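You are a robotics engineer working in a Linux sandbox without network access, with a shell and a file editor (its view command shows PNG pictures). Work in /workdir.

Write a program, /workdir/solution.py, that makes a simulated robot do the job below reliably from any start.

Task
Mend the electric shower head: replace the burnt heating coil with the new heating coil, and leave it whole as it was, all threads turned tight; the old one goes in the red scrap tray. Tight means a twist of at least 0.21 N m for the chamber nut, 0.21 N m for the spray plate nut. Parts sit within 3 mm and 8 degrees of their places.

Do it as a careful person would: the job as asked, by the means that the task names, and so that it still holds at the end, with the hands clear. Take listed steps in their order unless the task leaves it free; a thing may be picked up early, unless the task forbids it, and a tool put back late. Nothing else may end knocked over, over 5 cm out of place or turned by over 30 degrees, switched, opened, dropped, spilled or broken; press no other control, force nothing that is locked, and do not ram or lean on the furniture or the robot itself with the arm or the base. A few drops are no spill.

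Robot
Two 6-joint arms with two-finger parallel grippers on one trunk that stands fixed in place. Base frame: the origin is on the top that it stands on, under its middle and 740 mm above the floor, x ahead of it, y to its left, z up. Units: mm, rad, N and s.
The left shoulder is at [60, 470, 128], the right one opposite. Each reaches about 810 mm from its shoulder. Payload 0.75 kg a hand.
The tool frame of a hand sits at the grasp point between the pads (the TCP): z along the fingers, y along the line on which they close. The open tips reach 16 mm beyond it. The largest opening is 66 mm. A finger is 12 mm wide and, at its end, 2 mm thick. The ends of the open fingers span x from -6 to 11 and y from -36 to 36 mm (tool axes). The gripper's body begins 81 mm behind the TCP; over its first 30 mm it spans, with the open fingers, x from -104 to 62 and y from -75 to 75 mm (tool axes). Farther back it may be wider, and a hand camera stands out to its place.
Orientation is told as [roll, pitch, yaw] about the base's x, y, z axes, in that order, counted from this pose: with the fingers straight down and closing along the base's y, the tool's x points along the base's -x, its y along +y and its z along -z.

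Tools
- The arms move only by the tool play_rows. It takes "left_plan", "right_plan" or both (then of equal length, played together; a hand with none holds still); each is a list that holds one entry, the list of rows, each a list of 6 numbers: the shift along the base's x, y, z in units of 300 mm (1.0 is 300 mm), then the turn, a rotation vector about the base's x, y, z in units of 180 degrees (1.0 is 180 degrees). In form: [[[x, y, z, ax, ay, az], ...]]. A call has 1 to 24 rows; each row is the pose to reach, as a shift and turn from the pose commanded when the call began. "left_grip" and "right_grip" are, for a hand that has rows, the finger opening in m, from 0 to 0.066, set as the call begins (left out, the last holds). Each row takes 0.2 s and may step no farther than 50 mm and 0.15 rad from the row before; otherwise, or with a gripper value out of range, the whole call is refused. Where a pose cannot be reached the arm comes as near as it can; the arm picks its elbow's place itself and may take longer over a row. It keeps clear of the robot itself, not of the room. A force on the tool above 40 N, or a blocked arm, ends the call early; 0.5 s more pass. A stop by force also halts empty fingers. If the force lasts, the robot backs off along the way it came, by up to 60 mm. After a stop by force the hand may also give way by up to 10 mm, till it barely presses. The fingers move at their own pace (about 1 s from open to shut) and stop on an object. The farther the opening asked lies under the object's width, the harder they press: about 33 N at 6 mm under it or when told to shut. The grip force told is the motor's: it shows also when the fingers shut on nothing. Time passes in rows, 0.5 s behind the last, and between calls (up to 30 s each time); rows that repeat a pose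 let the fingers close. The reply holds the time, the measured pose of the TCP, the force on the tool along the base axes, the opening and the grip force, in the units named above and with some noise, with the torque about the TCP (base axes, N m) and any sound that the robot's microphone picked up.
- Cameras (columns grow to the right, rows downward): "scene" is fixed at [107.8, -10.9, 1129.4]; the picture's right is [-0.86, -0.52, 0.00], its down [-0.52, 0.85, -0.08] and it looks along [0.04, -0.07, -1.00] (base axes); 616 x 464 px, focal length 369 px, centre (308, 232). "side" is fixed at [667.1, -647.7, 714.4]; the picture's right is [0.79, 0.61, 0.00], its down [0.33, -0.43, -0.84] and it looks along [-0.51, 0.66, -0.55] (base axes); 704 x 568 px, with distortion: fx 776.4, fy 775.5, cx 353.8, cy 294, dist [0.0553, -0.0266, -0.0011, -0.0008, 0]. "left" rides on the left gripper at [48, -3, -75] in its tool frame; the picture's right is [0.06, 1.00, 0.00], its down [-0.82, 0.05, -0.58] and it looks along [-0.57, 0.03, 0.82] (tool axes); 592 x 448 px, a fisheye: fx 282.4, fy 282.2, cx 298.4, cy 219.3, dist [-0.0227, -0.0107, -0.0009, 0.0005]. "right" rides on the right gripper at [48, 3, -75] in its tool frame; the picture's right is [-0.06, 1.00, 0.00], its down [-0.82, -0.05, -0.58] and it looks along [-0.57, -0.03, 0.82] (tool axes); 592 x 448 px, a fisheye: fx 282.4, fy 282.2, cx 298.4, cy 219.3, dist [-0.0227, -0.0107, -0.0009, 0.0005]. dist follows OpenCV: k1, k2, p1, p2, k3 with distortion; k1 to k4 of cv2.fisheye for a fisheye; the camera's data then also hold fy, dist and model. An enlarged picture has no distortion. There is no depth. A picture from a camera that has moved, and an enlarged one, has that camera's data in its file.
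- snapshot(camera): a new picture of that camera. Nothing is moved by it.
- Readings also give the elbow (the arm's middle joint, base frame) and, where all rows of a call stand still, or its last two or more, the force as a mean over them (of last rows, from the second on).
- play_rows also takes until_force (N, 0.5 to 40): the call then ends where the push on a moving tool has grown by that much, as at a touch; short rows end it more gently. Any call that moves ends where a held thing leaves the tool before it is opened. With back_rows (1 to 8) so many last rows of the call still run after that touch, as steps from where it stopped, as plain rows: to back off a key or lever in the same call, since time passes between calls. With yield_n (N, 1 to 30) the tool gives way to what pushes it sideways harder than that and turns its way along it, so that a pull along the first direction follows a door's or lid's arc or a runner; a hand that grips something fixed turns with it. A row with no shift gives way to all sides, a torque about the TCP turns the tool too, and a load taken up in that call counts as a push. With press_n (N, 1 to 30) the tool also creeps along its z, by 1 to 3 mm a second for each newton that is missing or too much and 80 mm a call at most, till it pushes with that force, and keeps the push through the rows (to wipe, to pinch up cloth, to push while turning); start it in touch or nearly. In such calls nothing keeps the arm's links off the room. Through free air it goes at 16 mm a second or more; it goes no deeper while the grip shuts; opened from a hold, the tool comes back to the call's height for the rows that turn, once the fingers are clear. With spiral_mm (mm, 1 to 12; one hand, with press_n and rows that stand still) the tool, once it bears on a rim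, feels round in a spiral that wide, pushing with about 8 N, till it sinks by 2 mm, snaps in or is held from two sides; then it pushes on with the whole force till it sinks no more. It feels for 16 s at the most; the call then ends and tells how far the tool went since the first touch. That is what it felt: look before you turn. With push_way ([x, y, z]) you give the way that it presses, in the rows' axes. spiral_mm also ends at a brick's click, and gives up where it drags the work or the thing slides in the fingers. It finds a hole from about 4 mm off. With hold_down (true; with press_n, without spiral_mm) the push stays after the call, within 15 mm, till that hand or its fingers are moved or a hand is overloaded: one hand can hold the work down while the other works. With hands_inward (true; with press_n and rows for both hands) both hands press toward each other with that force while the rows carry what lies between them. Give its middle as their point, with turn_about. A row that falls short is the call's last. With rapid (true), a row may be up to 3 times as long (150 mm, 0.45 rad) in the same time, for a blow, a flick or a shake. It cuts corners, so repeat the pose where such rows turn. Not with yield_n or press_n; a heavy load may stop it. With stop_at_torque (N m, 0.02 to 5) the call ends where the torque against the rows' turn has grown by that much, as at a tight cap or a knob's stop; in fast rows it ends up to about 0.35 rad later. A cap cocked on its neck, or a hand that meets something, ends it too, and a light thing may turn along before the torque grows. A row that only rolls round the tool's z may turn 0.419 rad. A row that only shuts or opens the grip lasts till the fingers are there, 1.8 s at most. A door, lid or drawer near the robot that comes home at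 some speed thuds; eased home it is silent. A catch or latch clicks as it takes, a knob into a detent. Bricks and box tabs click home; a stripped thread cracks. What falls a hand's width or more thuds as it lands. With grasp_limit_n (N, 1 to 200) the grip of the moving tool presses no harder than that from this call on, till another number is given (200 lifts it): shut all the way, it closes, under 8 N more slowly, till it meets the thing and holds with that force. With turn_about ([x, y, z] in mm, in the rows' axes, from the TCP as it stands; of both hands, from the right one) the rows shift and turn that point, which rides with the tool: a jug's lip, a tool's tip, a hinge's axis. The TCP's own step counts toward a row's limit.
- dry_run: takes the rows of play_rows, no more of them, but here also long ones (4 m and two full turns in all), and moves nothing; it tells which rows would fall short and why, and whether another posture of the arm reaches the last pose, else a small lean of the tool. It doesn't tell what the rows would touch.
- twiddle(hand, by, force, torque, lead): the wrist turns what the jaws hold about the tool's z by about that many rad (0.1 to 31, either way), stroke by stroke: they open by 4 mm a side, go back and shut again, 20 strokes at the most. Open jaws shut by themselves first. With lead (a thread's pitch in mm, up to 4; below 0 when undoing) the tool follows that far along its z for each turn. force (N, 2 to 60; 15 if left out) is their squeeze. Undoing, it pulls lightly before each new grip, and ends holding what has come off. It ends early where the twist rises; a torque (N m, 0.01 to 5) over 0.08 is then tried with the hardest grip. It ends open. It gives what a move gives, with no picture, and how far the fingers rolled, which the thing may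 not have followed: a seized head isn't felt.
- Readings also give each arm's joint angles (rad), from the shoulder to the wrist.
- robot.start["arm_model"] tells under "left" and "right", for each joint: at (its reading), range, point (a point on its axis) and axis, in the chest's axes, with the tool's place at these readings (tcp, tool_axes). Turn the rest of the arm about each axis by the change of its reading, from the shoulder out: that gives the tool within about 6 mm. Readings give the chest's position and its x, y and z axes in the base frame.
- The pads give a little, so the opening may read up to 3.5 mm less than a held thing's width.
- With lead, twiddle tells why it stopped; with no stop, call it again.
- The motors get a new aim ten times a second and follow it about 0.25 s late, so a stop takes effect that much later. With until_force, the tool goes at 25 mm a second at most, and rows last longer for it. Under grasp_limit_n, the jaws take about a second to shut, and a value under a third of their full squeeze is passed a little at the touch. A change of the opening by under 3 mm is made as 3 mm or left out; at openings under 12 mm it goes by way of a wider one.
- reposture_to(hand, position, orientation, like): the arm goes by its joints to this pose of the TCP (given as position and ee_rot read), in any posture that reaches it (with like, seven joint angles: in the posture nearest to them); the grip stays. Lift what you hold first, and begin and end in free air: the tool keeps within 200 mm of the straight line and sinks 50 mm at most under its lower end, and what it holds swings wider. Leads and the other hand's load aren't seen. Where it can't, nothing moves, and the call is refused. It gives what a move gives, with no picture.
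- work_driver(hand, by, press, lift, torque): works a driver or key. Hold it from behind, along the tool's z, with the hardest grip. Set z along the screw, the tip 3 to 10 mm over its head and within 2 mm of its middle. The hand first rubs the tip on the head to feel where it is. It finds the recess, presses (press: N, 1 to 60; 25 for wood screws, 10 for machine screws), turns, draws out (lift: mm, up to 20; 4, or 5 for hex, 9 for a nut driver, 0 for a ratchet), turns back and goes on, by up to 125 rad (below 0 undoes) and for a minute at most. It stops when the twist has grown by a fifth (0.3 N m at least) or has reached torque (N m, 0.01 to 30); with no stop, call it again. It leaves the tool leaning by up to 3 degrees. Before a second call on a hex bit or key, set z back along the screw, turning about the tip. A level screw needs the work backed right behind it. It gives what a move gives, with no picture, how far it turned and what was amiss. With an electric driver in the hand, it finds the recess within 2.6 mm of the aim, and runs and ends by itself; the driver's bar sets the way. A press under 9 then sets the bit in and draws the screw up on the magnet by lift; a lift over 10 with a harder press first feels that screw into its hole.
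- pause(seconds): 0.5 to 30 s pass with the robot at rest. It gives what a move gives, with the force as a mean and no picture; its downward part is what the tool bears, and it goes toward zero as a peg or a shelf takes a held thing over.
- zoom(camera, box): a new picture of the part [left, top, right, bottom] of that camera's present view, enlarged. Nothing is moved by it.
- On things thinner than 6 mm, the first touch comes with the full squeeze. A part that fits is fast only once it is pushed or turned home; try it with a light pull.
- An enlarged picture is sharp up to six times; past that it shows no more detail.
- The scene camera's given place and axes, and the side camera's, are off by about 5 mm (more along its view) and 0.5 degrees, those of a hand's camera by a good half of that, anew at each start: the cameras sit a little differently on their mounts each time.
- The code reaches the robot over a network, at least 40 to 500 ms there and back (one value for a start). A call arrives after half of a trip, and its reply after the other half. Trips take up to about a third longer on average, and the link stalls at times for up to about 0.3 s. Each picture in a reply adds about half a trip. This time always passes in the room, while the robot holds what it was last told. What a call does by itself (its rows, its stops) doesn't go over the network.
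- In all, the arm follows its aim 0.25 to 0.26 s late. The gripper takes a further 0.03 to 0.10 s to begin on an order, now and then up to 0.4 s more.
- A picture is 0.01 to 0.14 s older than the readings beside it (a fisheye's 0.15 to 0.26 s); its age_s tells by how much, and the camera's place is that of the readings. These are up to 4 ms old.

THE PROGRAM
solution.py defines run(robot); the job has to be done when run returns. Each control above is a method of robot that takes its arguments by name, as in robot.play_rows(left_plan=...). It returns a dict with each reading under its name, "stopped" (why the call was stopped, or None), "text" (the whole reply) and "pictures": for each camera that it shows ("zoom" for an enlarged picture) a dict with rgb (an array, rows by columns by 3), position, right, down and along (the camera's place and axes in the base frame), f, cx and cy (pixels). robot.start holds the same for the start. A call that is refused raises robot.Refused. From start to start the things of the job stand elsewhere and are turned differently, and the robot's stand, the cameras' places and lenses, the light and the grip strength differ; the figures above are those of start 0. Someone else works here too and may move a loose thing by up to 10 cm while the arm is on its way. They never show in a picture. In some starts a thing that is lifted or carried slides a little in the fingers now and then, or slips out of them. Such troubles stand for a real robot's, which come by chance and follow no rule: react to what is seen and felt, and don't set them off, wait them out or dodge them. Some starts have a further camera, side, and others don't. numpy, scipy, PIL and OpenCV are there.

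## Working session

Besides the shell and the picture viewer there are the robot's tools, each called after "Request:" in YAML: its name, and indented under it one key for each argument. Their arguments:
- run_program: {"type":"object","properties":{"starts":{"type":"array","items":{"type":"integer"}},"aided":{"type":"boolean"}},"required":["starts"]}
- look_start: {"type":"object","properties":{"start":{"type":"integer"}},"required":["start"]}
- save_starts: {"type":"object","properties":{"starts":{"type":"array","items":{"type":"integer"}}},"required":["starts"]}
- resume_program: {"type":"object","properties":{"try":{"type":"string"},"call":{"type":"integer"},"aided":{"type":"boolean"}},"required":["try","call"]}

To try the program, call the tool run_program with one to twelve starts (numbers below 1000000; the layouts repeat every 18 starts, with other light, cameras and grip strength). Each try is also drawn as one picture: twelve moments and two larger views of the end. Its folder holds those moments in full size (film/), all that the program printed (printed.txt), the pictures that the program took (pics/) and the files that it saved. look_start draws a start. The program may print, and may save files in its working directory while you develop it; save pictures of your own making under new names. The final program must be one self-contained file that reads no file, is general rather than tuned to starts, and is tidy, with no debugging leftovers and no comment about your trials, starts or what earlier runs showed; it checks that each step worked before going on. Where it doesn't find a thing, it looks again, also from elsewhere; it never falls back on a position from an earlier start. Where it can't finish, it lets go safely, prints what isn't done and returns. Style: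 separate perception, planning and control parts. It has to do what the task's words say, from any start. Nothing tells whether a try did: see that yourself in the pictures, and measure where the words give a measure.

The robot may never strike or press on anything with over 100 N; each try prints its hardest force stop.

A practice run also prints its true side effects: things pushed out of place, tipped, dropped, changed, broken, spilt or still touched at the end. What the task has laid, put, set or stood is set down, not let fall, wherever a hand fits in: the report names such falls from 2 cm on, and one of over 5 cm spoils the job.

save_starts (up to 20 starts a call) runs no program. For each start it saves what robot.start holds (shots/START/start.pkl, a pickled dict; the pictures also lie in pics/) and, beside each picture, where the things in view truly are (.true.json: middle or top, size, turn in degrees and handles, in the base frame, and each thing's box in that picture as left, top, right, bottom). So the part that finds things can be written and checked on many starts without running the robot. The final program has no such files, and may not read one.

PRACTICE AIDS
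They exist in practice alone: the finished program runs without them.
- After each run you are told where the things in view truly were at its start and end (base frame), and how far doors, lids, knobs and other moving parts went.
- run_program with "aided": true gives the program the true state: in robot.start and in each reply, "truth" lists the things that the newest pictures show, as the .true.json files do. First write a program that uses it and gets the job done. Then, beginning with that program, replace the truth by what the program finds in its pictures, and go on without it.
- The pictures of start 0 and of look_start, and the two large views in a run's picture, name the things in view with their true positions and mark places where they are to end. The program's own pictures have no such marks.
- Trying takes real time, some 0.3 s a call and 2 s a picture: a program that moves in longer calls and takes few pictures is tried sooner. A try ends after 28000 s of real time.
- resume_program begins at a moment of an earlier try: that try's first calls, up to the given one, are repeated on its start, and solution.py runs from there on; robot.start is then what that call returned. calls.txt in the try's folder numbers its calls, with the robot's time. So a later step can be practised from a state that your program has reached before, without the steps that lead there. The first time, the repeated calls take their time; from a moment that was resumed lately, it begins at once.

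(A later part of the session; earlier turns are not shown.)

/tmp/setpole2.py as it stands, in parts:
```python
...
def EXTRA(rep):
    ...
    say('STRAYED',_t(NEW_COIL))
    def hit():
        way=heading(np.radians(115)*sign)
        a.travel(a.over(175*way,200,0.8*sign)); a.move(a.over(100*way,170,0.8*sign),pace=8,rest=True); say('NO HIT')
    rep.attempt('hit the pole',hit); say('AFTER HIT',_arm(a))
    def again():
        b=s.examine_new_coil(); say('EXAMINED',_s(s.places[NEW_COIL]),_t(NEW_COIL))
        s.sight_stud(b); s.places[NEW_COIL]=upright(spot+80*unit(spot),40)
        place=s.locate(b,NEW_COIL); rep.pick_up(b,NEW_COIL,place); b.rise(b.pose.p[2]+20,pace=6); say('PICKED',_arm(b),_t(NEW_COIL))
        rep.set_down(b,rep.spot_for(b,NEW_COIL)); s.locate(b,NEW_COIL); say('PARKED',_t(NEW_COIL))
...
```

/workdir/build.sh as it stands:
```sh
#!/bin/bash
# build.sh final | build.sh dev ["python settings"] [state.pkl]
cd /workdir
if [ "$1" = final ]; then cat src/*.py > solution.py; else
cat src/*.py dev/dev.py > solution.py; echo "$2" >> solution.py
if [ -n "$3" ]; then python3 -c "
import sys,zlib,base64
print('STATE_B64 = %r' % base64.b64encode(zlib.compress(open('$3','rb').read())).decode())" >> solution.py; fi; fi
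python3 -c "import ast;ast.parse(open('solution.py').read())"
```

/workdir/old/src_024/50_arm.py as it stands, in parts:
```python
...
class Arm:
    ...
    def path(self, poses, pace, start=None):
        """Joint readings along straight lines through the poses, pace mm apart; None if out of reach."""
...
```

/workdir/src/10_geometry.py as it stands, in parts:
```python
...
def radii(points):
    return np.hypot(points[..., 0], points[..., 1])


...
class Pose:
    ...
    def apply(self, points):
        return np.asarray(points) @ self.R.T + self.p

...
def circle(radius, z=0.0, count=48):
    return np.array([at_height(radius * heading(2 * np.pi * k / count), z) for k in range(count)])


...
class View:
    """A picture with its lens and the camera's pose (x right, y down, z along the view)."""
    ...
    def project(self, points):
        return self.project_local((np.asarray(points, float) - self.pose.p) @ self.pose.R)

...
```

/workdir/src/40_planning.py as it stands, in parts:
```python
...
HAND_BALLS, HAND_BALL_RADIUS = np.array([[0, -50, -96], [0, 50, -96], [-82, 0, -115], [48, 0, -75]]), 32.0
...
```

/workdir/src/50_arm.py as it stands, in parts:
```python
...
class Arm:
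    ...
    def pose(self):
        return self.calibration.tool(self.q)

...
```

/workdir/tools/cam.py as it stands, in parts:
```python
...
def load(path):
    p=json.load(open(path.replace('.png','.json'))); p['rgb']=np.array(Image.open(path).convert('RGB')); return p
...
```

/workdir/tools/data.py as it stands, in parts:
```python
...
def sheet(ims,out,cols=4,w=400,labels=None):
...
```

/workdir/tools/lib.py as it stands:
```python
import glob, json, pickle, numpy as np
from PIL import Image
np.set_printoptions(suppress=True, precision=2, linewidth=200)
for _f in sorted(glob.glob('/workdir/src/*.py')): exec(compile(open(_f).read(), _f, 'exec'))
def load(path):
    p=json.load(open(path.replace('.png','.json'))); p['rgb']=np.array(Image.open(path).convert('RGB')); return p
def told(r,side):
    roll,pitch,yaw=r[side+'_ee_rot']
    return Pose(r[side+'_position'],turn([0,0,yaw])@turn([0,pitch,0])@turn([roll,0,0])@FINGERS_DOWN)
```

```bash
cd /workdir; python3 - <<'E'
s=open('/tmp/setpole2.py').read()
a=s.index("    def hit():"); b=s.index("    def again():")
open('/tmp/setpole3.py','w').write(s[:a]+s[b:])
E
cat /tmp/setpole3.py; ./build.sh dev "$(cat /tmp/setpole3.py)"
```

```text
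FIRST, LAST = 0, 2
def EXTRA(rep):
    s=rep.seen; a=s.examine_new_coil(); sign=np.sign(a.shoulder[1]); old=s.places[NEW_COIL]
    spot=np.array([-42,91,0.]) if sign>0 else np.array([10,-84,0.]) if old.p[1]>-220 else np.array([55,-66,0.])
    coil=s.locate(a,NEW_COIL); grip=next(plan_grips(a,NEW_COIL,upright(coil.p,coil.p[2]),(-0.6,)))
    a.take(NEW_COIL,coil,(Pose(a.pose.p,grip.R),*way_to(grip))); rep.set_down(a,spot); a.retire(0)
    say('STRAYED',_t(NEW_COIL))
    def again():
        b=s.examine_new_coil(); say('EXAMINED',_s(s.places[NEW_COIL]),_t(NEW_COIL))
        s.sight_stud(b); s.places[NEW_COIL]=upright(spot+80*unit(spot),40)
        place=s.locate(b,NEW_COIL); rep.pick_up(b,NEW_COIL,place); b.rise(b.pose.p[2]+20,pace=6); say('PICKED',_arm(b),_t(NEW_COIL))
        rep.set_down(b,rep.spot_for(b,NEW_COIL)); s.locate(b,NEW_COIL); say('PARKED',_t(NEW_COIL))
    rep.attempt('take the coil from the pole',again)
```

Request:
run_program:
  starts: [49,51]
  aided: true

```text
start 49: the program ran to its end; ended at 296 s after 165 calls; force stops 0; side effects: none; picture: runs/045_start49/film.png
truly, at the start (base frame, mm): shower head body middle [190.0, 9.0, 64.0], turned 128.0 degrees; spreader bowl middle [208.0, 23.0, 74.0], turned 128.0 degrees; spray plate middle [208.0, 23.0, 103.0], turned 128.0 degrees; new heating coil middle [208.0, 249.0, 29.0], turned 141.0 degrees; spray plate nut middle [208.0, 23.0, 123.0], turned 128.0 degrees; scrap tray top [9.0, 274.0, 4.0], turned 83.0 degrees; spare coil board middle [237.0, 283.0, 5.0], turned 74.0 degrees; red scrap tray middle [9.0, 274.0, 13.0], turned 83.0 degrees
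truly, at the end (base frame, mm): shower head body middle [196.0, 15.0, 64.0], turned 15.0 degrees; spreader bowl middle [202.0, -8.0, 74.0], turned 15.0 degrees; spray plate middle [202.0, -8.0, 103.0], turned 15.0 degrees; new heating coil middle [-22.0, 64.0, 20.0], turned 113.0 degrees; spray plate nut middle [202.0, -8.0, 123.0], turned 15.0 degrees; scrap tray top [9.0, 274.0, 4.0], turned 83.0 degrees; shower head leaflet middle [-205.0, -11.0, 133.0], turned 92.0 degrees; red scrap tray middle [9.0, 274.0, 13.0], turned 83.0 degrees; spare coil board middle [237.0, 283.0, 5.0], turned 74.0 degrees
While trying to take the coil from the pole: the left hand was stopped: out of reach
The shower head is mended.

start 51: the program ran to its end; ended at 335 s after 190 calls; force stops 0; side effects: none; picture: runs/045_start51/film.png
truly, at the start (base frame, mm): shower head body middle [165.0, 36.0, 64.0], turned -121.0 degrees; spreader bowl middle [146.0, 47.0, 74.0], turned -121.0 degrees; spray plate middle [146.0, 47.0, 103.0], turned -121.0 degrees; new heating coil middle [12.0, -178.0, 29.0], turned 39.0 degrees; spray plate nut middle [146.0, 47.0, 123.0], turned -121.0 degrees; scrap tray top [218.0, -236.0, 4.0], turned -93.0 degrees; shower head leaflet middle [422.0, 38.0, 133.0], turned -101.0 degrees; red scrap tray middle [218.0, -236.0, 13.0], turned -93.0 degrees; spare coil board middle [21.0, -215.0, 5.0], turned -73.0 degrees
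truly, at the end (base frame, mm): shower head body middle [149.0, -14.0, 64.0], turned 168.0 degrees; spreader bowl middle [154.0, 9.0, 74.0], turned 168.0 degrees; spray plate middle [154.0, 9.0, 103.0], turned 168.0 degrees; new heating coil middle [347.0, -297.0, 20.0], turned -29.0 degrees; spray plate nut middle [154.0, 9.0, 123.0], turned 168.0 degrees; scrap tray top [218.0, -236.0, 4.0], turned -93.0 degrees; red scrap tray middle [218.0, -236.0, 13.0], turned -93.0 degrees; spare coil board middle [21.0, -215.0, 5.0], turned -73.0 degrees; shower head leaflet middle [422.0, 38.0, 133.0], turned -101.0 degrees
The shower head is mended.
```

```bash
cd /workdir; tail -42 runs/045_start49/trace.txt | cut -c1-260; grep -n "STRAYED\|EXAMINED\|PICKED\|PARKED" runs/045_start51/trace.txt | cut -c1-220
```

```text
[116 217s] fit_coil((view,view) [-42.0 91.0 20.0]) = <-43.7 87.9 39.6 y0 t0.7> {new -36 90 0-40 y81 t0}
[116 217s] EXAMINED <-43.7 87.9 39.6 y0 t0.7> {new -36 90 0-40 y81 t0}
[118 219s] restate_aim(L) L@<-65.6 130.5 190.3 y67 t0.6> w66
[121 226s] find_part(view spray plate <194.8 -9.4 116.0 y0 t0.0> 12) = <194.4 -12.2 115.9 y14 t0.2> {plate 202 -8 90-116 y15 t0}
[121 226s] find_tip(view [194.4 -12.1 128.0]) {body 202 -7 0-128 y105 t0}
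[125 236s] find_part(view new coil <-75.5 163.6 40.0 y0 t0.0> 18 4) {new -36 90 0-40 y81 t0}
[127 238s] find_part(view new coil <-75.5 163.6 40.0 y0 t0.0> 18 4) {new -36 90 0-40 y81 t0}
[129 241s] find_part(view new coil <-75.5 163.6 40.0 y0 t0.0> 18 4) {new -36 90 0-40 y81 t0}
[132 248s] find_part(view new coil <-75.5 163.6 40.0 y0 t0.0> 55.0 4 0.005) {new -36 90 0-40 y81 t0}
[133 248s] find_part(view new coil <14.5 163.6 40.0 y0 t0.0> 55.0 4 0.005) {new -36 90 0-40 y81 t0}
[134 248s] find_part(view new coil <-30.5 241.6 40.0 y0 t0.0> 55.0 4 0.005) {new -36 90 0-40 y81 t0}
[135 248s] find_part(view new coil <-120.5 241.6 40.0 y0 t0.0> 55.0 4 0.005) {new -36 90 0-40 y81 t0}
[136 248s] find_part(view new coil <-165.5 163.6 40.0 y0 t0.0> 55.0 4 0.005) {new -36 90 0-40 y81 t0}
[137 248s] find_part(view new coil <-120.5 85.7 40.0 y0 t0.0> 55.0 4 0.005) {new -36 90 0-40 y81 t0}
[138 248s] find_part(view new coil <-30.5 85.7 40.0 y0 t0.0> 55.0 4 0.005) = <-44.0 88.0 39.4 y-0 t0.0> {new -36 90 0-40 y81 t0}
[141 256s] find_part(view new coil <-44.0 88.0 39.4 y0 t0.0> 18 4) = <-43.3 88.5 39.7 y0 t0.1> {new -36 90 0-40 y81 t0}
[142 257s]   <play_rows> ["left hand out of reach, approached as far as the arm can: row 1 (row 1: the arm would meet the robot's body; short by 0.0 mm and 0.262 rad)"]
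[143 257s] find_part(view new coil <-44.0 88.0 39.4 y0 t0.0> 18 4) = <-43.5 88.7 39.6 y0 t0.1> {new -36 90 0-40 y81 t0}
[144 257s]   <dry_run> ["left hand would fall short: row 9 (row 9: the arm would meet the robot's body; short by 3.0 mm and 0.0 rad; no clear posture reaches the last pose from here; it does with the tool turned by [-0.454, can_reach
[144 257s] can_reach(L <-67.9 133.5 158.5 y-17 t8.6> <-49.1 90.4 78.1 y-17 t8.6> <-44.5 89.0 46.5 y-17 t8.6>) = False
[145 257s]   <dry_run> ["left hand would fall short: row 1, 2, 3, 4, 5, 6, 7, 8, 9 (row 1: the arm would meet the robot's body; short by 3.0 mm and 1.571 rad; no clear posture reaches the last pose from here; it does with t can_reach
[145 257s] can_reach(L <-67.9 133.5 158.5 y166 t8.6> <-49.2 90.0 78.1 y166 t8.6> <-44.6 88.9 46.5 y166 t8.6>) = False
[146 257s] can_reach(L <-67.9 133.5 158.5 y-17 t17.2> <-54.6 92.0 76.8 y-17 t17.2> <-45.5 89.3 46.3 y-17 t17.2>) = True
[153 276s] reach(L <-67.9 133.5 158.5 y-17 t17.2> <-54.6 92.0 76.8 y-17 t17.2> <-45.5 89.3 46.3 y-17 t17.2>) miss [0.0 -0.2 0.2]
[155 280s] clasp(L 32 20) L@<-44.7 88.3 46.5 y-16 t16.8> w32 {body 202 -7 0-128 y105 t0}
[156 281s] PICKED L@<-44.5 89.1 61.6 y-17 t16.9> w32 {new -36 92 15-55 y81 t1}
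[156 281s] free_spot(L 19 [127.6 230.0 64.2] [194.4 -12.1 0.0] .. 80) = [142.0 288.0 0.0]
[156 281s] >set_down(L [142.0 288.0 0.0])
[157 284s]   <play_rows> ["left hand out of reach, approached as far as the arm can: row 10 (row 10: the arm would meet the robot's body; short by 9.0 mm and 0.0 rad)"] set_down
[158 285s] !set_down the left hand was stopped: out of reach
[158 285s] >unload(R)
[158 285s] unload
[158 285s] let_go(R) R@<300.1 -470.9 321.4 y180 t0.3> w66
[158 285s] >unload(L)
[158 285s] free_spot(L 19 [127.6 230.0 64.2] [194.4 -12.1 0.0] .. 80) = [142.0 288.0 0.0]
[158 285s] >set_down(L [142.0 288.0 0.0])
[159 287s]   <play_rows> ["left hand out of reach, approached as far as the arm can: row 7 (row 7: the arm would meet the robot's body; short by 11.0 mm and 0.0 rad)"] unload/set_down
[160 288s] !set_down the left hand was stopped: out of reach
[162 291s] unload
[163 292s] let_go(L) L@<-45.8 80.7 89.6 y-15 t17.4> w66
[164 295s]   <play_rows> ["left hand out of reach, approached as far as the arm can: row 7 (row 7: the arm would meet the robot's body; short by 8.0 mm and 0.0 rad)"]
[165 296s] end cpu 17
49:[100 208s] STRAYED {new 8 -82 0-40 y37 t0}
52:[107 222s] EXAMINED <10.1 -79.8 43.5 y-0 t0.5> {new 8 -82 0-40 y37 t0}
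140:[174 293s] PICKED R@<13.7 -84.8 71.4 y-84 t150.6> w33 {new 11 -83 20-60 y36 t0}
147:[190 334s] PARKED {new 347 -297 0-40 y-29 t0}
```

View /workdir/runs/045_start49/film.png

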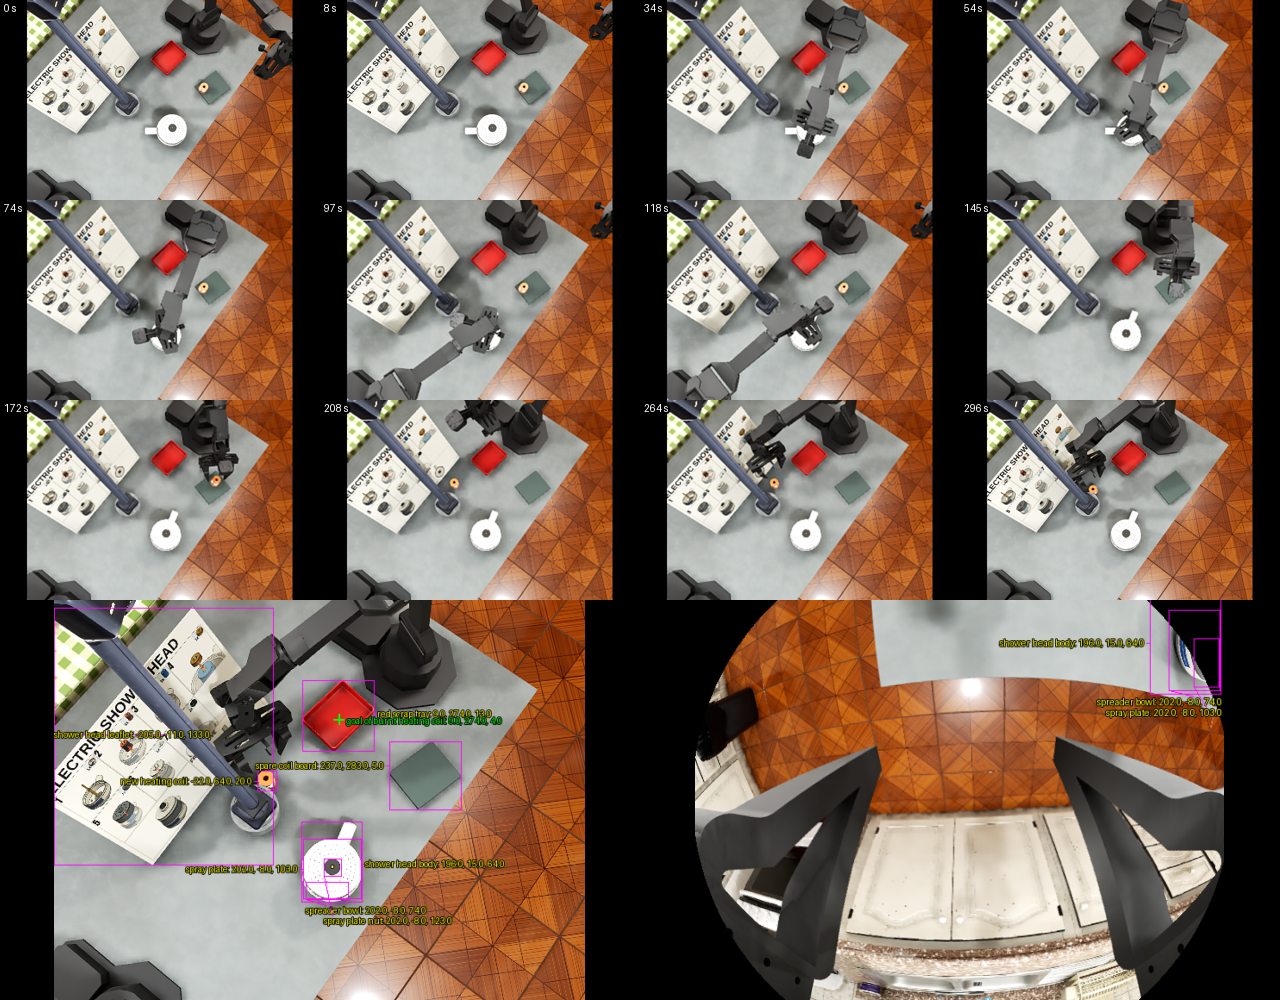

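```bash
cd /workdir; cat > /tmp/pole.py <<'E'
exec(open('/workdir/tools/data.py').read())
ims=[];lab=[]
for d in sorted(glob.glob('/workdir/runs/042_*')):
    for cam in ('side',):
        f=d+f'/pics/000_{cam}.png'
        if not os.path.exists(f): continue
        v=View(load(f)); im=v.rgb.copy()
        for z in range(0,700,50):
            for p in v.project(circle(22,z,16)): 
                if np.isfinite(p).all() and abs(p).max()<2000: cv2.circle(im,p.astype(int).tolist(),1,(255,0,255),-1)
        s=View(load(d+'/pics/000_scene.png'))
        ims.append(im); lab.append(d[-2:]+' scene cam '+str(s.pose.p.round()))
sheet(ims,'/workdir/v/a.png',cols=3,w=450,labels=lab)
E
python3 /tmp/pole.py; python3 - <<'E'
import pickle
L=pickle.load(open('/workdir/runs/045_start49/log.pkl','rb'))
print(type(L),len(L))
for e in (L[-10:] if isinstance(L,list) else []): print(str(e)[:700]); print()
E
```

```text
<class 'dict'> 2
```

View /workdir/v/a.png

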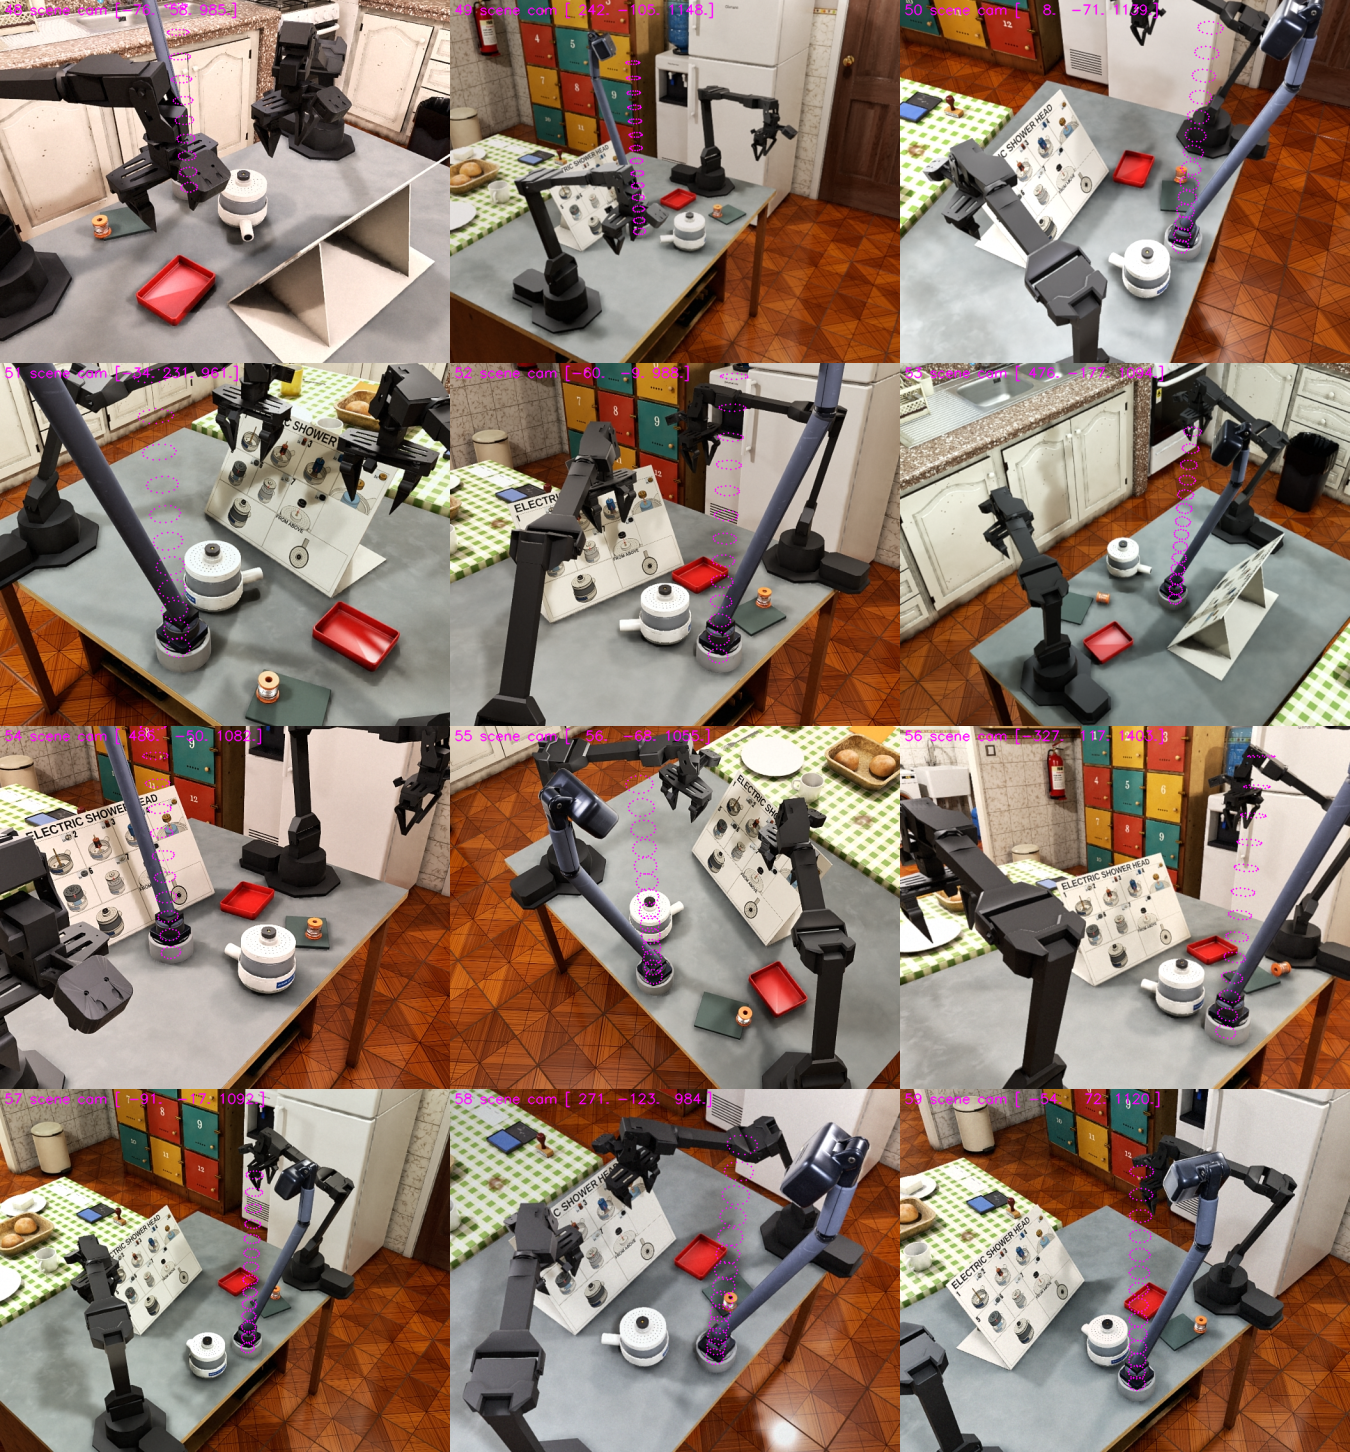

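```bash
cd /workdir; cat > /tmp/pole2.py <<'E'
exec(open('/workdir/tools/data.py').read())
picks={50:(599,156),55:(183,225),57:(474,208),58:(579,264),59:(482,241)}
V={s:View(load(f'/workdir/runs/042_start{s}/pics/000_side.png')) for s in picks}
r=least_squares(lambda p:np.concatenate([V[s].project(p)-picks[s] for s in picks]),[-150,0,450.]); print(r.x,r.fun)
picks={50:(449,345),55:(318,372),57:(388,378),58:(415,405),59:(372,432)}
r=least_squares(lambda p:np.concatenate([V[s].project(p)-picks[s] for s in picks]),[0,0,90.]); print(r.x,r.fun)
L=pickle.load(open('/workdir/runs/045_start49/log.pkl','rb'))
for k,v in L.items(): print(k,type(v),len(v))
E
python3 /tmp/pole2.py; sed -n 1,80p dev/dev.py
```

```text
[-161.83    8.44  552.69] [  8.7   -6.02  -1.52   1.91  -1.1   12.75   0.83 -18.65 -11.83  15.65]
[-3.91 -0.42 82.33] [ -3.44  11.56  -2.31  -2.68   2.24   0.98   4.79 -11.07   0.97  -0.06]
log <class 'list'> 165
start <class 'dict'> 23


# ---- development logging
import pickle as _pk, traceback as _tb, io as _io, base64 as _b64, zlib as _zl, functools as _ft, time as _time
np.set_printoptions(suppress=True, precision=1, linewidth=250)
STATE_B64 = None
FIRST, LAST, EXTRA, PRE = 0, 99, None, None
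VIEWS = {}; STACK = []
NAMES = {BODY: 'shower head body', OLD_COIL: 'burnt heating coil', NEW_COIL: 'new heating coil', CHAMBER: 'heating chamber',
         CHAMBER_NUT: 'chamber nut', BOWL: 'spreader bowl', PLATE: 'spray plate', PLATE_NUT: 'spray plate nut'}
def _s(x):
    if isinstance(x, Pose): return '<%.1f %.1f %.1f y%.0f t%.1f>' % (*x.p, np.degrees(x.yaw), np.degrees(min(x.tilt, np.pi - x.tilt) if abs(x.axis[2]) > 0.9 else x.tilt))
    if isinstance(x, Part): return x.name
    if isinstance(x, Arm): return x.side[0].upper()
    if isinstance(x, View): return 'view'
    if isinstance(x, (float, np.floating)): return '%.3g' % x if abs(x) < 10 else '%.1f' % x
    if isinstance(x, np.ndarray): return '[' + ' '.join('%.1f' % v for v in x.ravel()[:8]) + ']'
    if isinstance(x, list) and len(x) > 4: return '..'
    if isinstance(x, (list, tuple)): return '(' + ','.join(map(_s, x[:4])) + ')'
    if isinstance(x, (Repair, Lookout, Bench)): return ''
    return str(x)[:40]
def _t(part):
    t = REC.truth.get(NAMES.get(part, part))
    if not t: return ''
    c = np.array(t['centre'], float)
    if part is BODY: c = c - 23 * heading(np.radians(t['yaw'] + 90))
    return '{%s %.0f %.0f %s y%.0f t%s%s}' % (t['name'].split()[-1] if part not in (OLD_COIL, NEW_COIL) else t['name'].split()[0], c[0], c[1], '-'.join('%.0f' % z for z in t['foot_top_z']),
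        wrap(t['yaw'] + 90 * (part is BODY), 360), t['tilt'], '' if t['n'] == REC.n else ' old%d' % (REC.n - t['n']))
def _arm(a): return '%s@%s w%.0f' % (a.side[0].upper(), _s(a.pose), a.width)
def _trace(owner, name, after=None, enter=False):
    f = getattr(owner, name) if owner else globals()[name]
    @_ft.wraps(f)
    def g(*a, **k):
        head = name + '(' + ' '.join(filter(None, [*map(_s, a), *('%s=%s' % (x, _s(y)) for x, y in k.items())])) + ')'
        if enter: say('>' + head)
        STACK.append(name); t0 = _time.process_time()
        try: r = f(*a, **k)
        except Trouble as e:
            STACK.pop(); say('!' + name, e); raise
        STACK.pop(); dt = _time.process_time() - t0
        if after is not False: say(name if enter else head, '' if r is None else '= ' + _s(r), after(*a) if after else '', 'cpu%.0f' % dt if dt > 2 and not owner else '')
        return r
    if owner: setattr(owner, name, g)
    else: globals()[name] = g
_trace(None, 'find_part', lambda v, p, *a: _t(p))
for _n in ('find_tip', 'find_pipe', 'find_heads'): _trace(None, _n, lambda *a: _t(BODY))
for _n in ('find_places', 'fit_coil'): _trace(None, _n, lambda *a: _t(NEW_COIL))
_trace(None, 'find_tray', lambda *a: _t('red scrap tray'))
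_trace(Bench, 'free_spot')
_trace(Arm, 'reach', lambda a, *w: 'miss %s' % _s(a.pose.p - w[-1].p))
_trace(Arm, 'can_reach')
_trace(Arm, 'clasp', lambda a, *r: _arm(a) + ' ' + _t(BODY))
_trace(Arm, 'bear_down', lambda a, *r: _arm(a) + ' f' + _s(np.array(REC.last[a.side + '_force'])) + ' ' + a.heard[-8:] + _t(BODY))
_trace(Arm, 'reach_from_side', lambda a, *r: 'q' + _s(a.q))
_trace(Arm, 'restate_aim', lambda a: _arm(a))
_trace(Arm, 'let_go', lambda a: _arm(a))
_trace(Lookout, 'calibrate', lambda s, a, *r: _s(s.head) + ' q%s foot%s cam%s' % (_s(a.calibration.errors[:6] * 1000), _s(a.calibration.errors[6:9]), _s(a.calibration.errors[12:])) + _t(BODY))
_trace(Repair, 'carry_head', lambda s, *r: _s(s.seen.head) + _t(BODY), True)
_trace(Repair, 'comes_free', lambda s, a: _arm(a) + _t(BODY))
_trace(Repair, 'set_down', lambda s, a, *r: _arm(a), True)
_trace(Repair, 'thread_on', lambda s, a: _arm(a), True)
_trace(Repair, 'wind_back', lambda s, *r: _arm(s.worker) + _t(BODY) + ''.join(_t(p) for p in (PLATE_NUT, CHAMBER_NUT) if REC.truth.get(NAMES[p], {}).get('n') == REC.n))
_trace(Repair, 'turns_tight', lambda s, nut, *r: ' '.join('%.0f' % (100 * t) for t in TWISTS[-34:]) + _t(nut) + _t(BODY))
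_trace(Repair, 'unload', None, True)
_fit = Calibration.fit
def _logged_fit(self, sightings, *a):
    r = _fit(self, sightings, *a); say('fit', len(sightings), len(sightings[-1][2]), _s(r)); return r
Calibration.fit = _logged_fit
_nudge = Arm.nudge
def _logged_nudge(self, goal, point=np.zeros(3), *a, **k):
    before = self.pose.apply(point); _nudge(self, goal, point, *a, **k)
    if k.get('touching'): say('peck from', _s(before), 'to', _s(self.pose.apply(point)), 'goal', _s(goal.apply(point)), _t(self.load), _t(BODY))
Arm.nudge = _logged_nudge
TWISTS = []
_roll = Arm.roll
def _logged_roll(self, to, *a, **k):
    r = _roll(self, to, *a, **k)
    if STACK[-1:] == ['turns_tight']: TWISTS.append(-self.twist)
    elif 'stop_at_torque' in k or k.get('grip') == 0: TWISTS.clear(); say('stroke', r, _arm(self), 'q6 %.2f tw %.2f' % (self.q[5], self.twist), _t(BODY))
    return r
```

```bash
cd /workdir; sed -n 80,200p dev/dev.py | cut -c1-220; python3 - <<'E'
import pickle,numpy as np
np.set_printoptions(suppress=True,precision=1,linewidth=200)
L=pickle.load(open('/workdir/runs/045_start49/log.pkl','rb'))['log']
for i,e in enumerate(L[152:],153):
    if isinstance(e,dict): print(i,{k:str(v)[:80] for k,v in e.items()}); continue
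    name,args,rep=e[:3]
    pl=args.get('left_plan')
    print(i,name,len(pl[0]) if pl else '', np.array(pl[0][-1])*[300,300,300,180,180,180] if pl else '', rep.get('left_position'),rep.get('left_ee_rot'),rep.get('left_width'),rep.get('left_force'),rep.get('stopped'))
E
python3 - <<'E'
import pickle
L=pickle.load(open('/workdir/runs/045_start49/log.pkl','rb'))['log']
for i in (156,157,158,159,160): print(L[i][2].get('text')[:900]); print()
E
```

```text
    return r
Arm.roll = _logged_roll
_look = Arm.look
def _logged_look(self, box=None):
    v = _look(self, box)
    VIEWS[REC.n] = dict(tag=REC.task + ' / ' + ' '.join(STACK), side=self.side, zoom=box is not None, pose=(v.pose.p, v.pose.R), tool=(self.pose.p, self.pose.R), opening=self.width,
                        truth={k: t for k, t in REC.truth.items() if t['n'] == REC.n})
    return v
Arm.look = _logged_look
class _Rec:
    def __init__(s, robot):
        s._r = robot; s.start = s.last = robot.start; s.Refused = robot.Refused; s.log = []; s.n = 0; s.f = open('trace.txt', 'w'); s.truth = {}; s.t = robot.start.get('time_s', 0); s.task = ''
        s._truth(robot.start)
    def _truth(s, r):
        for t in r.get('truth') or []: s.truth[t['name']] = dict(t, n=s.n)
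    def say(s, *a):
        print(f'[{s.n} {s.t:.0f}s]', *[x for x in a if not (isinstance(x, str) and x == '')], file=s.f, flush=True)
    def __getattr__(s, name):
        if name.startswith('__'): raise AttributeError(name)
        def f(**kw):
            try:
                r = getattr(s._r, name)(**kw)
            except s.Refused as e:
                s.say('  <%s> REFUSED' % name, str(e)[:300]); raise
            s.n += 1; s._truth(r); s.t = r.get('time_s', s.t)
            if 'left_force' in r: s.last = r
            pics = {k: {a: b for a, b in p.items() if a != 'rgb'} for k, p in r.get('pictures', {}).items()}
            s.log.append((s.n, name, kw, {**{k: v for k, v in r.items() if k != 'pictures'}, 'pictures': pics}))
            x = [l for l in r['text'].split('\n') if l and not l.startswith(('left_', 'right_', 'chest', 'time_s', 'left joints', 'right joints', 'taken', 'stops so far', 'stopped')) and 'it has an f' not in l and 'every
            if x or r['stopped']: s.say('  <%s>' % name, (r['stopped'] or '').split('; the commanded')[0], str(x)[:200] if x else '', '/'.join(STACK))
            return r
        return f
    def dump(s):
        _pk.dump(VIEWS, open('views.pkl', 'wb'))
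        _pk.dump(dict(log=s.log, start={k: v for k, v in s.start.items() if k != 'pictures'}), open('log.pkl', 'wb'))
class _P(_pk.Pickler):
    def persistent_id(s, o):
        if o is REC: return 'REC'
        if isinstance(o, type) and globals().get(o.__name__) is o and o.__module__ == Pose.__module__: return 'cls:' + o.__name__
        if isinstance(o, Part): return 'cls:' + next(k for k in ('BODY', 'OLD_COIL', 'NEW_COIL', 'CHAMBER', 'CHAMBER_NUT', 'BOWL', 'PLATE', 'PLATE_NUT') if globals()[k] is o)
        if isinstance(o, np.ndarray) and o.size > 150000: return 'none'
        if isinstance(o, np.ndarray) and o.shape == Bench().points.shape: return 'grid'
class _U(_pk.Unpickler):
    def persistent_load(s, i):
        return REC if i == 'REC' else None if i == 'none' else Bench().points if i == 'grid' else globals()[i[4:]]
def stash(label, obj):
    with open(f'state_{REC.n:04d}_{label}.pkl', 'wb') as f: _P(f).dump((REC.n, REC.truth, obj))
def restore():
    REC.n, truth, obj = _U(_io.BytesIO(_zl.decompress(_b64.b64decode(STATE_B64)))).load()
    REC.truth = {**truth, **REC.truth}
    return obj
def run(robot):
    global say, REC
    REC = _Rec(robot); say = REC.say
    try:
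        repair = restore() if STATE_B64 else Repair(REC)
        def logged(index, task, step):
            def f():
                REC.task = task; say('=====', index, task); del STACK[:]
                try: step()
                except Trouble as e: say('##### TROUBLE', e); raise
                stash('step%d' % (index + 1), repair)
            return task, f
        steps = [logged(i, *s) for i, s in enumerate(repair.steps())][FIRST:LAST]
        repair.carry_out(([logged(97, 'pre', lambda: PRE(repair))] if PRE else []) + steps + ([logged(98, 'extra', lambda: EXTRA(repair))] if EXTRA else []))
        say('end cpu %.0f' % _time.process_time())
    except Exception:
        say(_tb.format_exc()[-1500:]); print(_tb.format_exc().strip().split('\n')[-1])
    finally:
        REC.dump()Traceback (most recent call last):
  File "<stdin>", line 7, in <module>
AttributeError: 'str' object has no attribute 'get'
Traceback (most recent call last):
  File "<stdin>", line 3, in <module>
TypeError: 'NoneType' object is not subscriptable
```

```bash
cd /workdir; python3 - <<'E'
import pickle,numpy as np
np.set_printoptions(suppress=True,precision=1,linewidth=200)
L=pickle.load(open('/workdir/runs/045_start49/log.pkl','rb'))['log']
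for n,name,args,rep in L[152:]:
    pl=args.get('left_plan')
    print(n,name,len(pl[0]) if pl else '', np.array(pl[0][-1])*[300,300,300,180,180,180] if pl else '', rep.get('left_position'),rep.get('left_ee_rot'),rep.get('left_width'),rep.get('left_force'),rep.get('stopped'))
for i in (156,157,158): print(L[i][3].get('text')[:700]); print()
for r in np.array(L[156][2]['left_plan'][0]): print(r*[300,300,300,180,180,180])
E
```

```text
153 play_rows 5 [ 1.7 -1.3 -0.1 -0.  -0.   0. ] [-43.9, 80.7, 47.2] [0.026, 0.349, 2.85] 66.0 [2.8, 5.5, 0.1] None
154 play_rows 1 [0. 0. 0. 0. 0. 0.] [-43.0, 80.0, 47.2] [0.024, 0.349, 2.848] 32.5 [2.6, 4.8, 0.6] None
155 play_rows 2 [0. 0. 0. 0. 0. 0.] [-43.1, 79.9, 47.3] [0.024, 0.349, 2.848] 32.5 [1.1, 4.5, 0.3] None
156 play_rows 4 [-0.2 -0.2 24.5 -0.4  0.2  0.2] [-42.5, 80.5, 62.5] [0.014, 0.353, 2.845] 32.5 [-0.7, -0.2, -5.4] None
157 play_rows 11 [  3.9   3.  123.4   0.1  -0.9   1.6] [-40.8, 79.6, 165.7] [0.004, 0.367, 2.859] 32.5 [-0.5, -1.1, -5.5] None
158 play_rows 2 [ -3.7  -3.6 -88.9  -2.4   1.5  -1.3] [-44.3, 75.5, 93.0] [0.082, 0.342, 2.869] 32.5 [-0.1, -0.4, 3.2] None
159 play_rows 9 [  1.   -1.7 123.8  -3.1   0.9   1.2] [-43.3, 73.7, 167.6] [0.113, 0.346, 2.892] 32.5 [0.0, -2.1, -5.3] None
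160 play_rows 3 [ -1.2   2.3 -90.8   2.9  -1.3  -1. ] [-43.9, 73.9, 93.7] [0.085, 0.347, 2.868] 32.5 [-0.7, -1.3, 3.1] None
161 play_rows 2 [-0.3 -2.8 10.3 -2.1  0.7 -0.5] [-43.4, 73.0, 93.2] [0.099, 0.351, 2.866] 32.5 [-3.1, -7.8, -1.0] None
162 play_rows 4 [ 0.9  0.  -7.9  0.1  0.2  0.2] [-44.4, 72.2, 91.3] [0.124, 0.345, 2.869] 32.5 [-1.7, -1.8, 2.5] None
163 play_rows 1 [0. 0. 0. 0. 0. 0.] [-44.3, 72.3, 91.1] [0.124, 0.347, 2.873] 66.0 [-0.3, -2.7, 1.8] None
164 play_rows 9 [  2.3  -2.6 122.8  -3.4   0.3   1. ] [-42.8, 70.7, 172.0] [0.157, 0.356, 2.89] 66.0 [-0.9, -0.6, -4.7] None
165 play_rows 3 [ -1.1   2.5 -92.8   3.3  -0.5  -0.3] [-44.7, 74.4, 95.1] [0.126, 0.342, 2.876] 66.0 [-0.7, -1.9, 3.9] None
time_s: 283.8
left_position: [-40.8, 79.6, 165.7]
left_ee_rot: [0.004, 0.367, 2.859]
left_force: [-0.5, -1.1, -5.5]
left_ft_torque: [-0.28, 0.02, -0.12]
left_width: 32.5
left_gripper_force: 19.3
left_joint angles: [2.0, 0.182, 0.0, 1.592, -0.367, 1.431, -1.363]
left_elbow: [13.1, 366.8, 412.1]
left hand out of reach, approached as far as the arm can: row 10 (row 10: the arm would meet the robot's body; short by 9.0 mm and 0.0 rad)
right_position: [311.6, -470.9, 322.2]
right_ee_rot: [-0.021, -0.043, -0.035]
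right_force: [0.4, 0.4, -0.5]
right_ft_torque: [0.0, 0.03, 0.01]
right_width: 66.0
right_gripper_force: 0.2
right_joint angles: [0.016, -0.337, 0.0, 1.6, -0.024, 1.836, 0.042]
right_elbow

time_s: 284.9
left_position: [-44.3, 75.5, 93.0]
left_ee_rot: [0.082, 0.342, 2.869]
left_force: [-0.1, -0.4, 3.2]
left_ft_torque: [0.12, -0.03, 0.05]
left_width: 32.5
left_gripper_force: 19.3
left_joint angles: [1.997, 0.223, 0.0, 1.782, -0.387, 1.134, -1.265]
left_elbow: [7.8, 356.0, 407.0]
right_position: [311.6, -470.9, 322.2]
right_ee_rot: [-0.021, -0.043, -0.035]
right_force: [-0.9, -0.2, -0.3]
right_ft_torque: [0.0, -0.05, 0.0]
right_width: 66.0
right_gripper_force: 0.1
right_joint angles: [0.016, -0.337, 0.0, 1.6, -0.024, 1.836, 0.042]
right_elbow: [17.1, -471.1, 431.1]
left joints allow a turn about the tool's z of: [1.745, -1.745]
chest position: [0.2, 0.0, 128.3]
chest axes: [[1.0,

time_s: 287.1
left_position: [-43.3, 73.7, 167.6]
left_ee_rot: [0.113, 0.346, 2.892]
left_force: [0.0, -2.1, -5.3]
left_ft_torque: [-0.15, 0.21, -0.07]
left_width: 32.5
left_gripper_force: 18.7
left_joint angles: [1.998, 0.136, 0.0, 1.646, -0.372, 1.323, -1.328]
left_elbow: [19.0, 379.1, 416.9]
left hand out of reach, approached as far as the arm can: row 7 (row 7: the arm would meet the robot's body; short by 11.0 mm and 0.0 rad)
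right_position: [311.6, -470.9, 322.2]
right_ee_rot: [-0.021, -0.043, -0.035]
right_force: [-0.6, -0.5, 0.6]
right_ft_torque: [-0.02, -0.03, 0.0]
right_width: 66.0
right_gripper_force: 0.0
right_joint angles: [0.016, -0.337, 0.0, 1.6, -0.024, 1.836, 0.042]
right_el

[ 0.7  0.8  6.7  0.5 -0.3 -0. ]
[ 1.1  0.9 18.4  0.4 -0.4  0.1]
[ 1.5  1.1 30.1  0.4 -0.5  0.3]
[ 1.8  1.3 41.8  0.4 -0.5  0.4]
[ 2.2  1.5 53.5  0.3 -0.6  0.6]
[ 2.5  1.7 65.2  0.3 -0.7  0.8]
[ 2.8  2.  76.8  0.2 -0.7  0.9]
[ 3.1  2.2 88.5  0.2 -0.7  1.1]
[  3.4   2.5 100.1   0.2  -0.8   1.2]
[  3.7   2.8 111.8   0.2  -0.8   1.4]
[  3.9   3.  123.4   0.1  -0.9   1.6]
```

```bash
cd /workdir; cat > /tmp/pole3.py <<'E'
exec(open('/workdir/tools/lib.py').read())
import re
def gaps(tool):
    p=tool.apply(HAND_BALLS)
    v=radii(p)-54
    l=radii(p+np.outer(np.maximum(p[:,2]-85,0)*0.346,[1,0,0]))*0.96-54
    return v.round(),l.round()
for f in sorted(glob.glob('/workdir/runs/*/log.pkl')):
    try: L=pickle.load(open(f,'rb'))['log']
    except Exception: continue
    for e in L:
        if len(e)!=4: continue
        n,name,args,rep=e
        t=rep.get('text','')
        if name=='play_rows' and "meet the robot" in t:
            side='left' if 'left_plan' in args else 'right'
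            tool=told(rep,side)
            print(f[14:25],n,side,tool.p.round(),np.round(rep[side+'_ee_rot'],2),*gaps(tool),re.search(r'short by[^)]*',t).group(0)[9:40])
E
python3 /tmp/pole3.py | awk '!s[$1 $4 $5]++' | head -50
```

```text
018_start0/ 312 left [185. 496. 112.] [-0.06 -0.08  0.29] [436. 517. 528. 449.] [434. 507. 527. 438.] 14.0 mm and 0.0 rad
018_start3/ 43 right [ 53.  19. 170.] [ 0.04 -0.03  3.01] [ 42.   2. -12.  50.] [85. 58.  1. 99.] 0.0 mm and 0.401 rad
018_start3/ 56 right [ 54.  20. 183.] [-0.16  0.03  1.59] [ 37. -29.  57.  -4.] [99.  1. 90. 48.] 3.0 mm and 0.035 rad
018_start3/ 306 left [ 31. 101.  93.] [ 0.04 -0.   -1.77] [ 60.  66. -30.  99.] [ 54.  86.   1. 102.] 8.0 mm and 0.0 rad
026_start2/ 86 right [  26. -330.   96.] [0.03 0.08 1.  ] [306. 244. 213. 312.] [300. 233. 216. 299.] 7.0 mm and 0.052 rad
026_start2/ 98 right [  29. -334.  108.] [0.02 0.09 0.87] [314. 242. 226. 312.] [309. 232. 231. 299.] 8.0 mm and 0.07 rad
026_start2/ 110 right [  30. -335.  108.] [0.02 0.09 0.88] [316. 244. 228. 314.] [311. 235. 233. 301.] 9.0 mm and 0.07 rad
026_start8/ 83 right [   7. -150.  110.] [-0.25  0.13  1.4 ] [ 91.  87.  -3. 131.] [101.  71.   8. 124.] 5.0 mm and 0.157 rad
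026_start8/ 107 right [   5. -151.  110.] [-0.25  0.12  1.4 ] [ 92.  90.  -1. 133.] [101.  72.   7. 125.] 2.0 mm and 0.052 rad
044_start49 103 left [-42. 101. 184.] [ 0.06 -0.04 -1.33] [ 79.  62. -15. 106.] [39. 75. -5. 90.] 4.0 mm and 0.07 rad
045_start49 112 left [-57. 126. 182.] [ 0.07 -0.02 -1.86] [128.  63.  48. 128.] [ 91.  69.  -2. 115.] 0.0 mm and 0.227 rad
045_start49 142 left [-61. 126. 156.] [ 0.07 -0.03 -1.79] [128.  66.  46. 130.] [ 93.  66.  -1. 115.] 0.0 mm and 0.262 rad
045_start49 157 left [-41.  80. 166.] [0.   0.37 2.86] [ 96.  43. 137.  25.] [78. -5. 90. 25.] 9.0 mm and 0.0 rad
045_start49 159 left [-43.  74. 168.] [0.11 0.35 2.89] [ 97.  43. 137.  26.] [80. -5. 90. 28.] 11.0 mm and 0.0 rad
045_start49 164 left [-43.  71. 172.] [0.16 0.36 2.89] [ 97.  44. 137.  26.] [81. -5. 90. 29.] 8.0 mm and 0.0 rad
```

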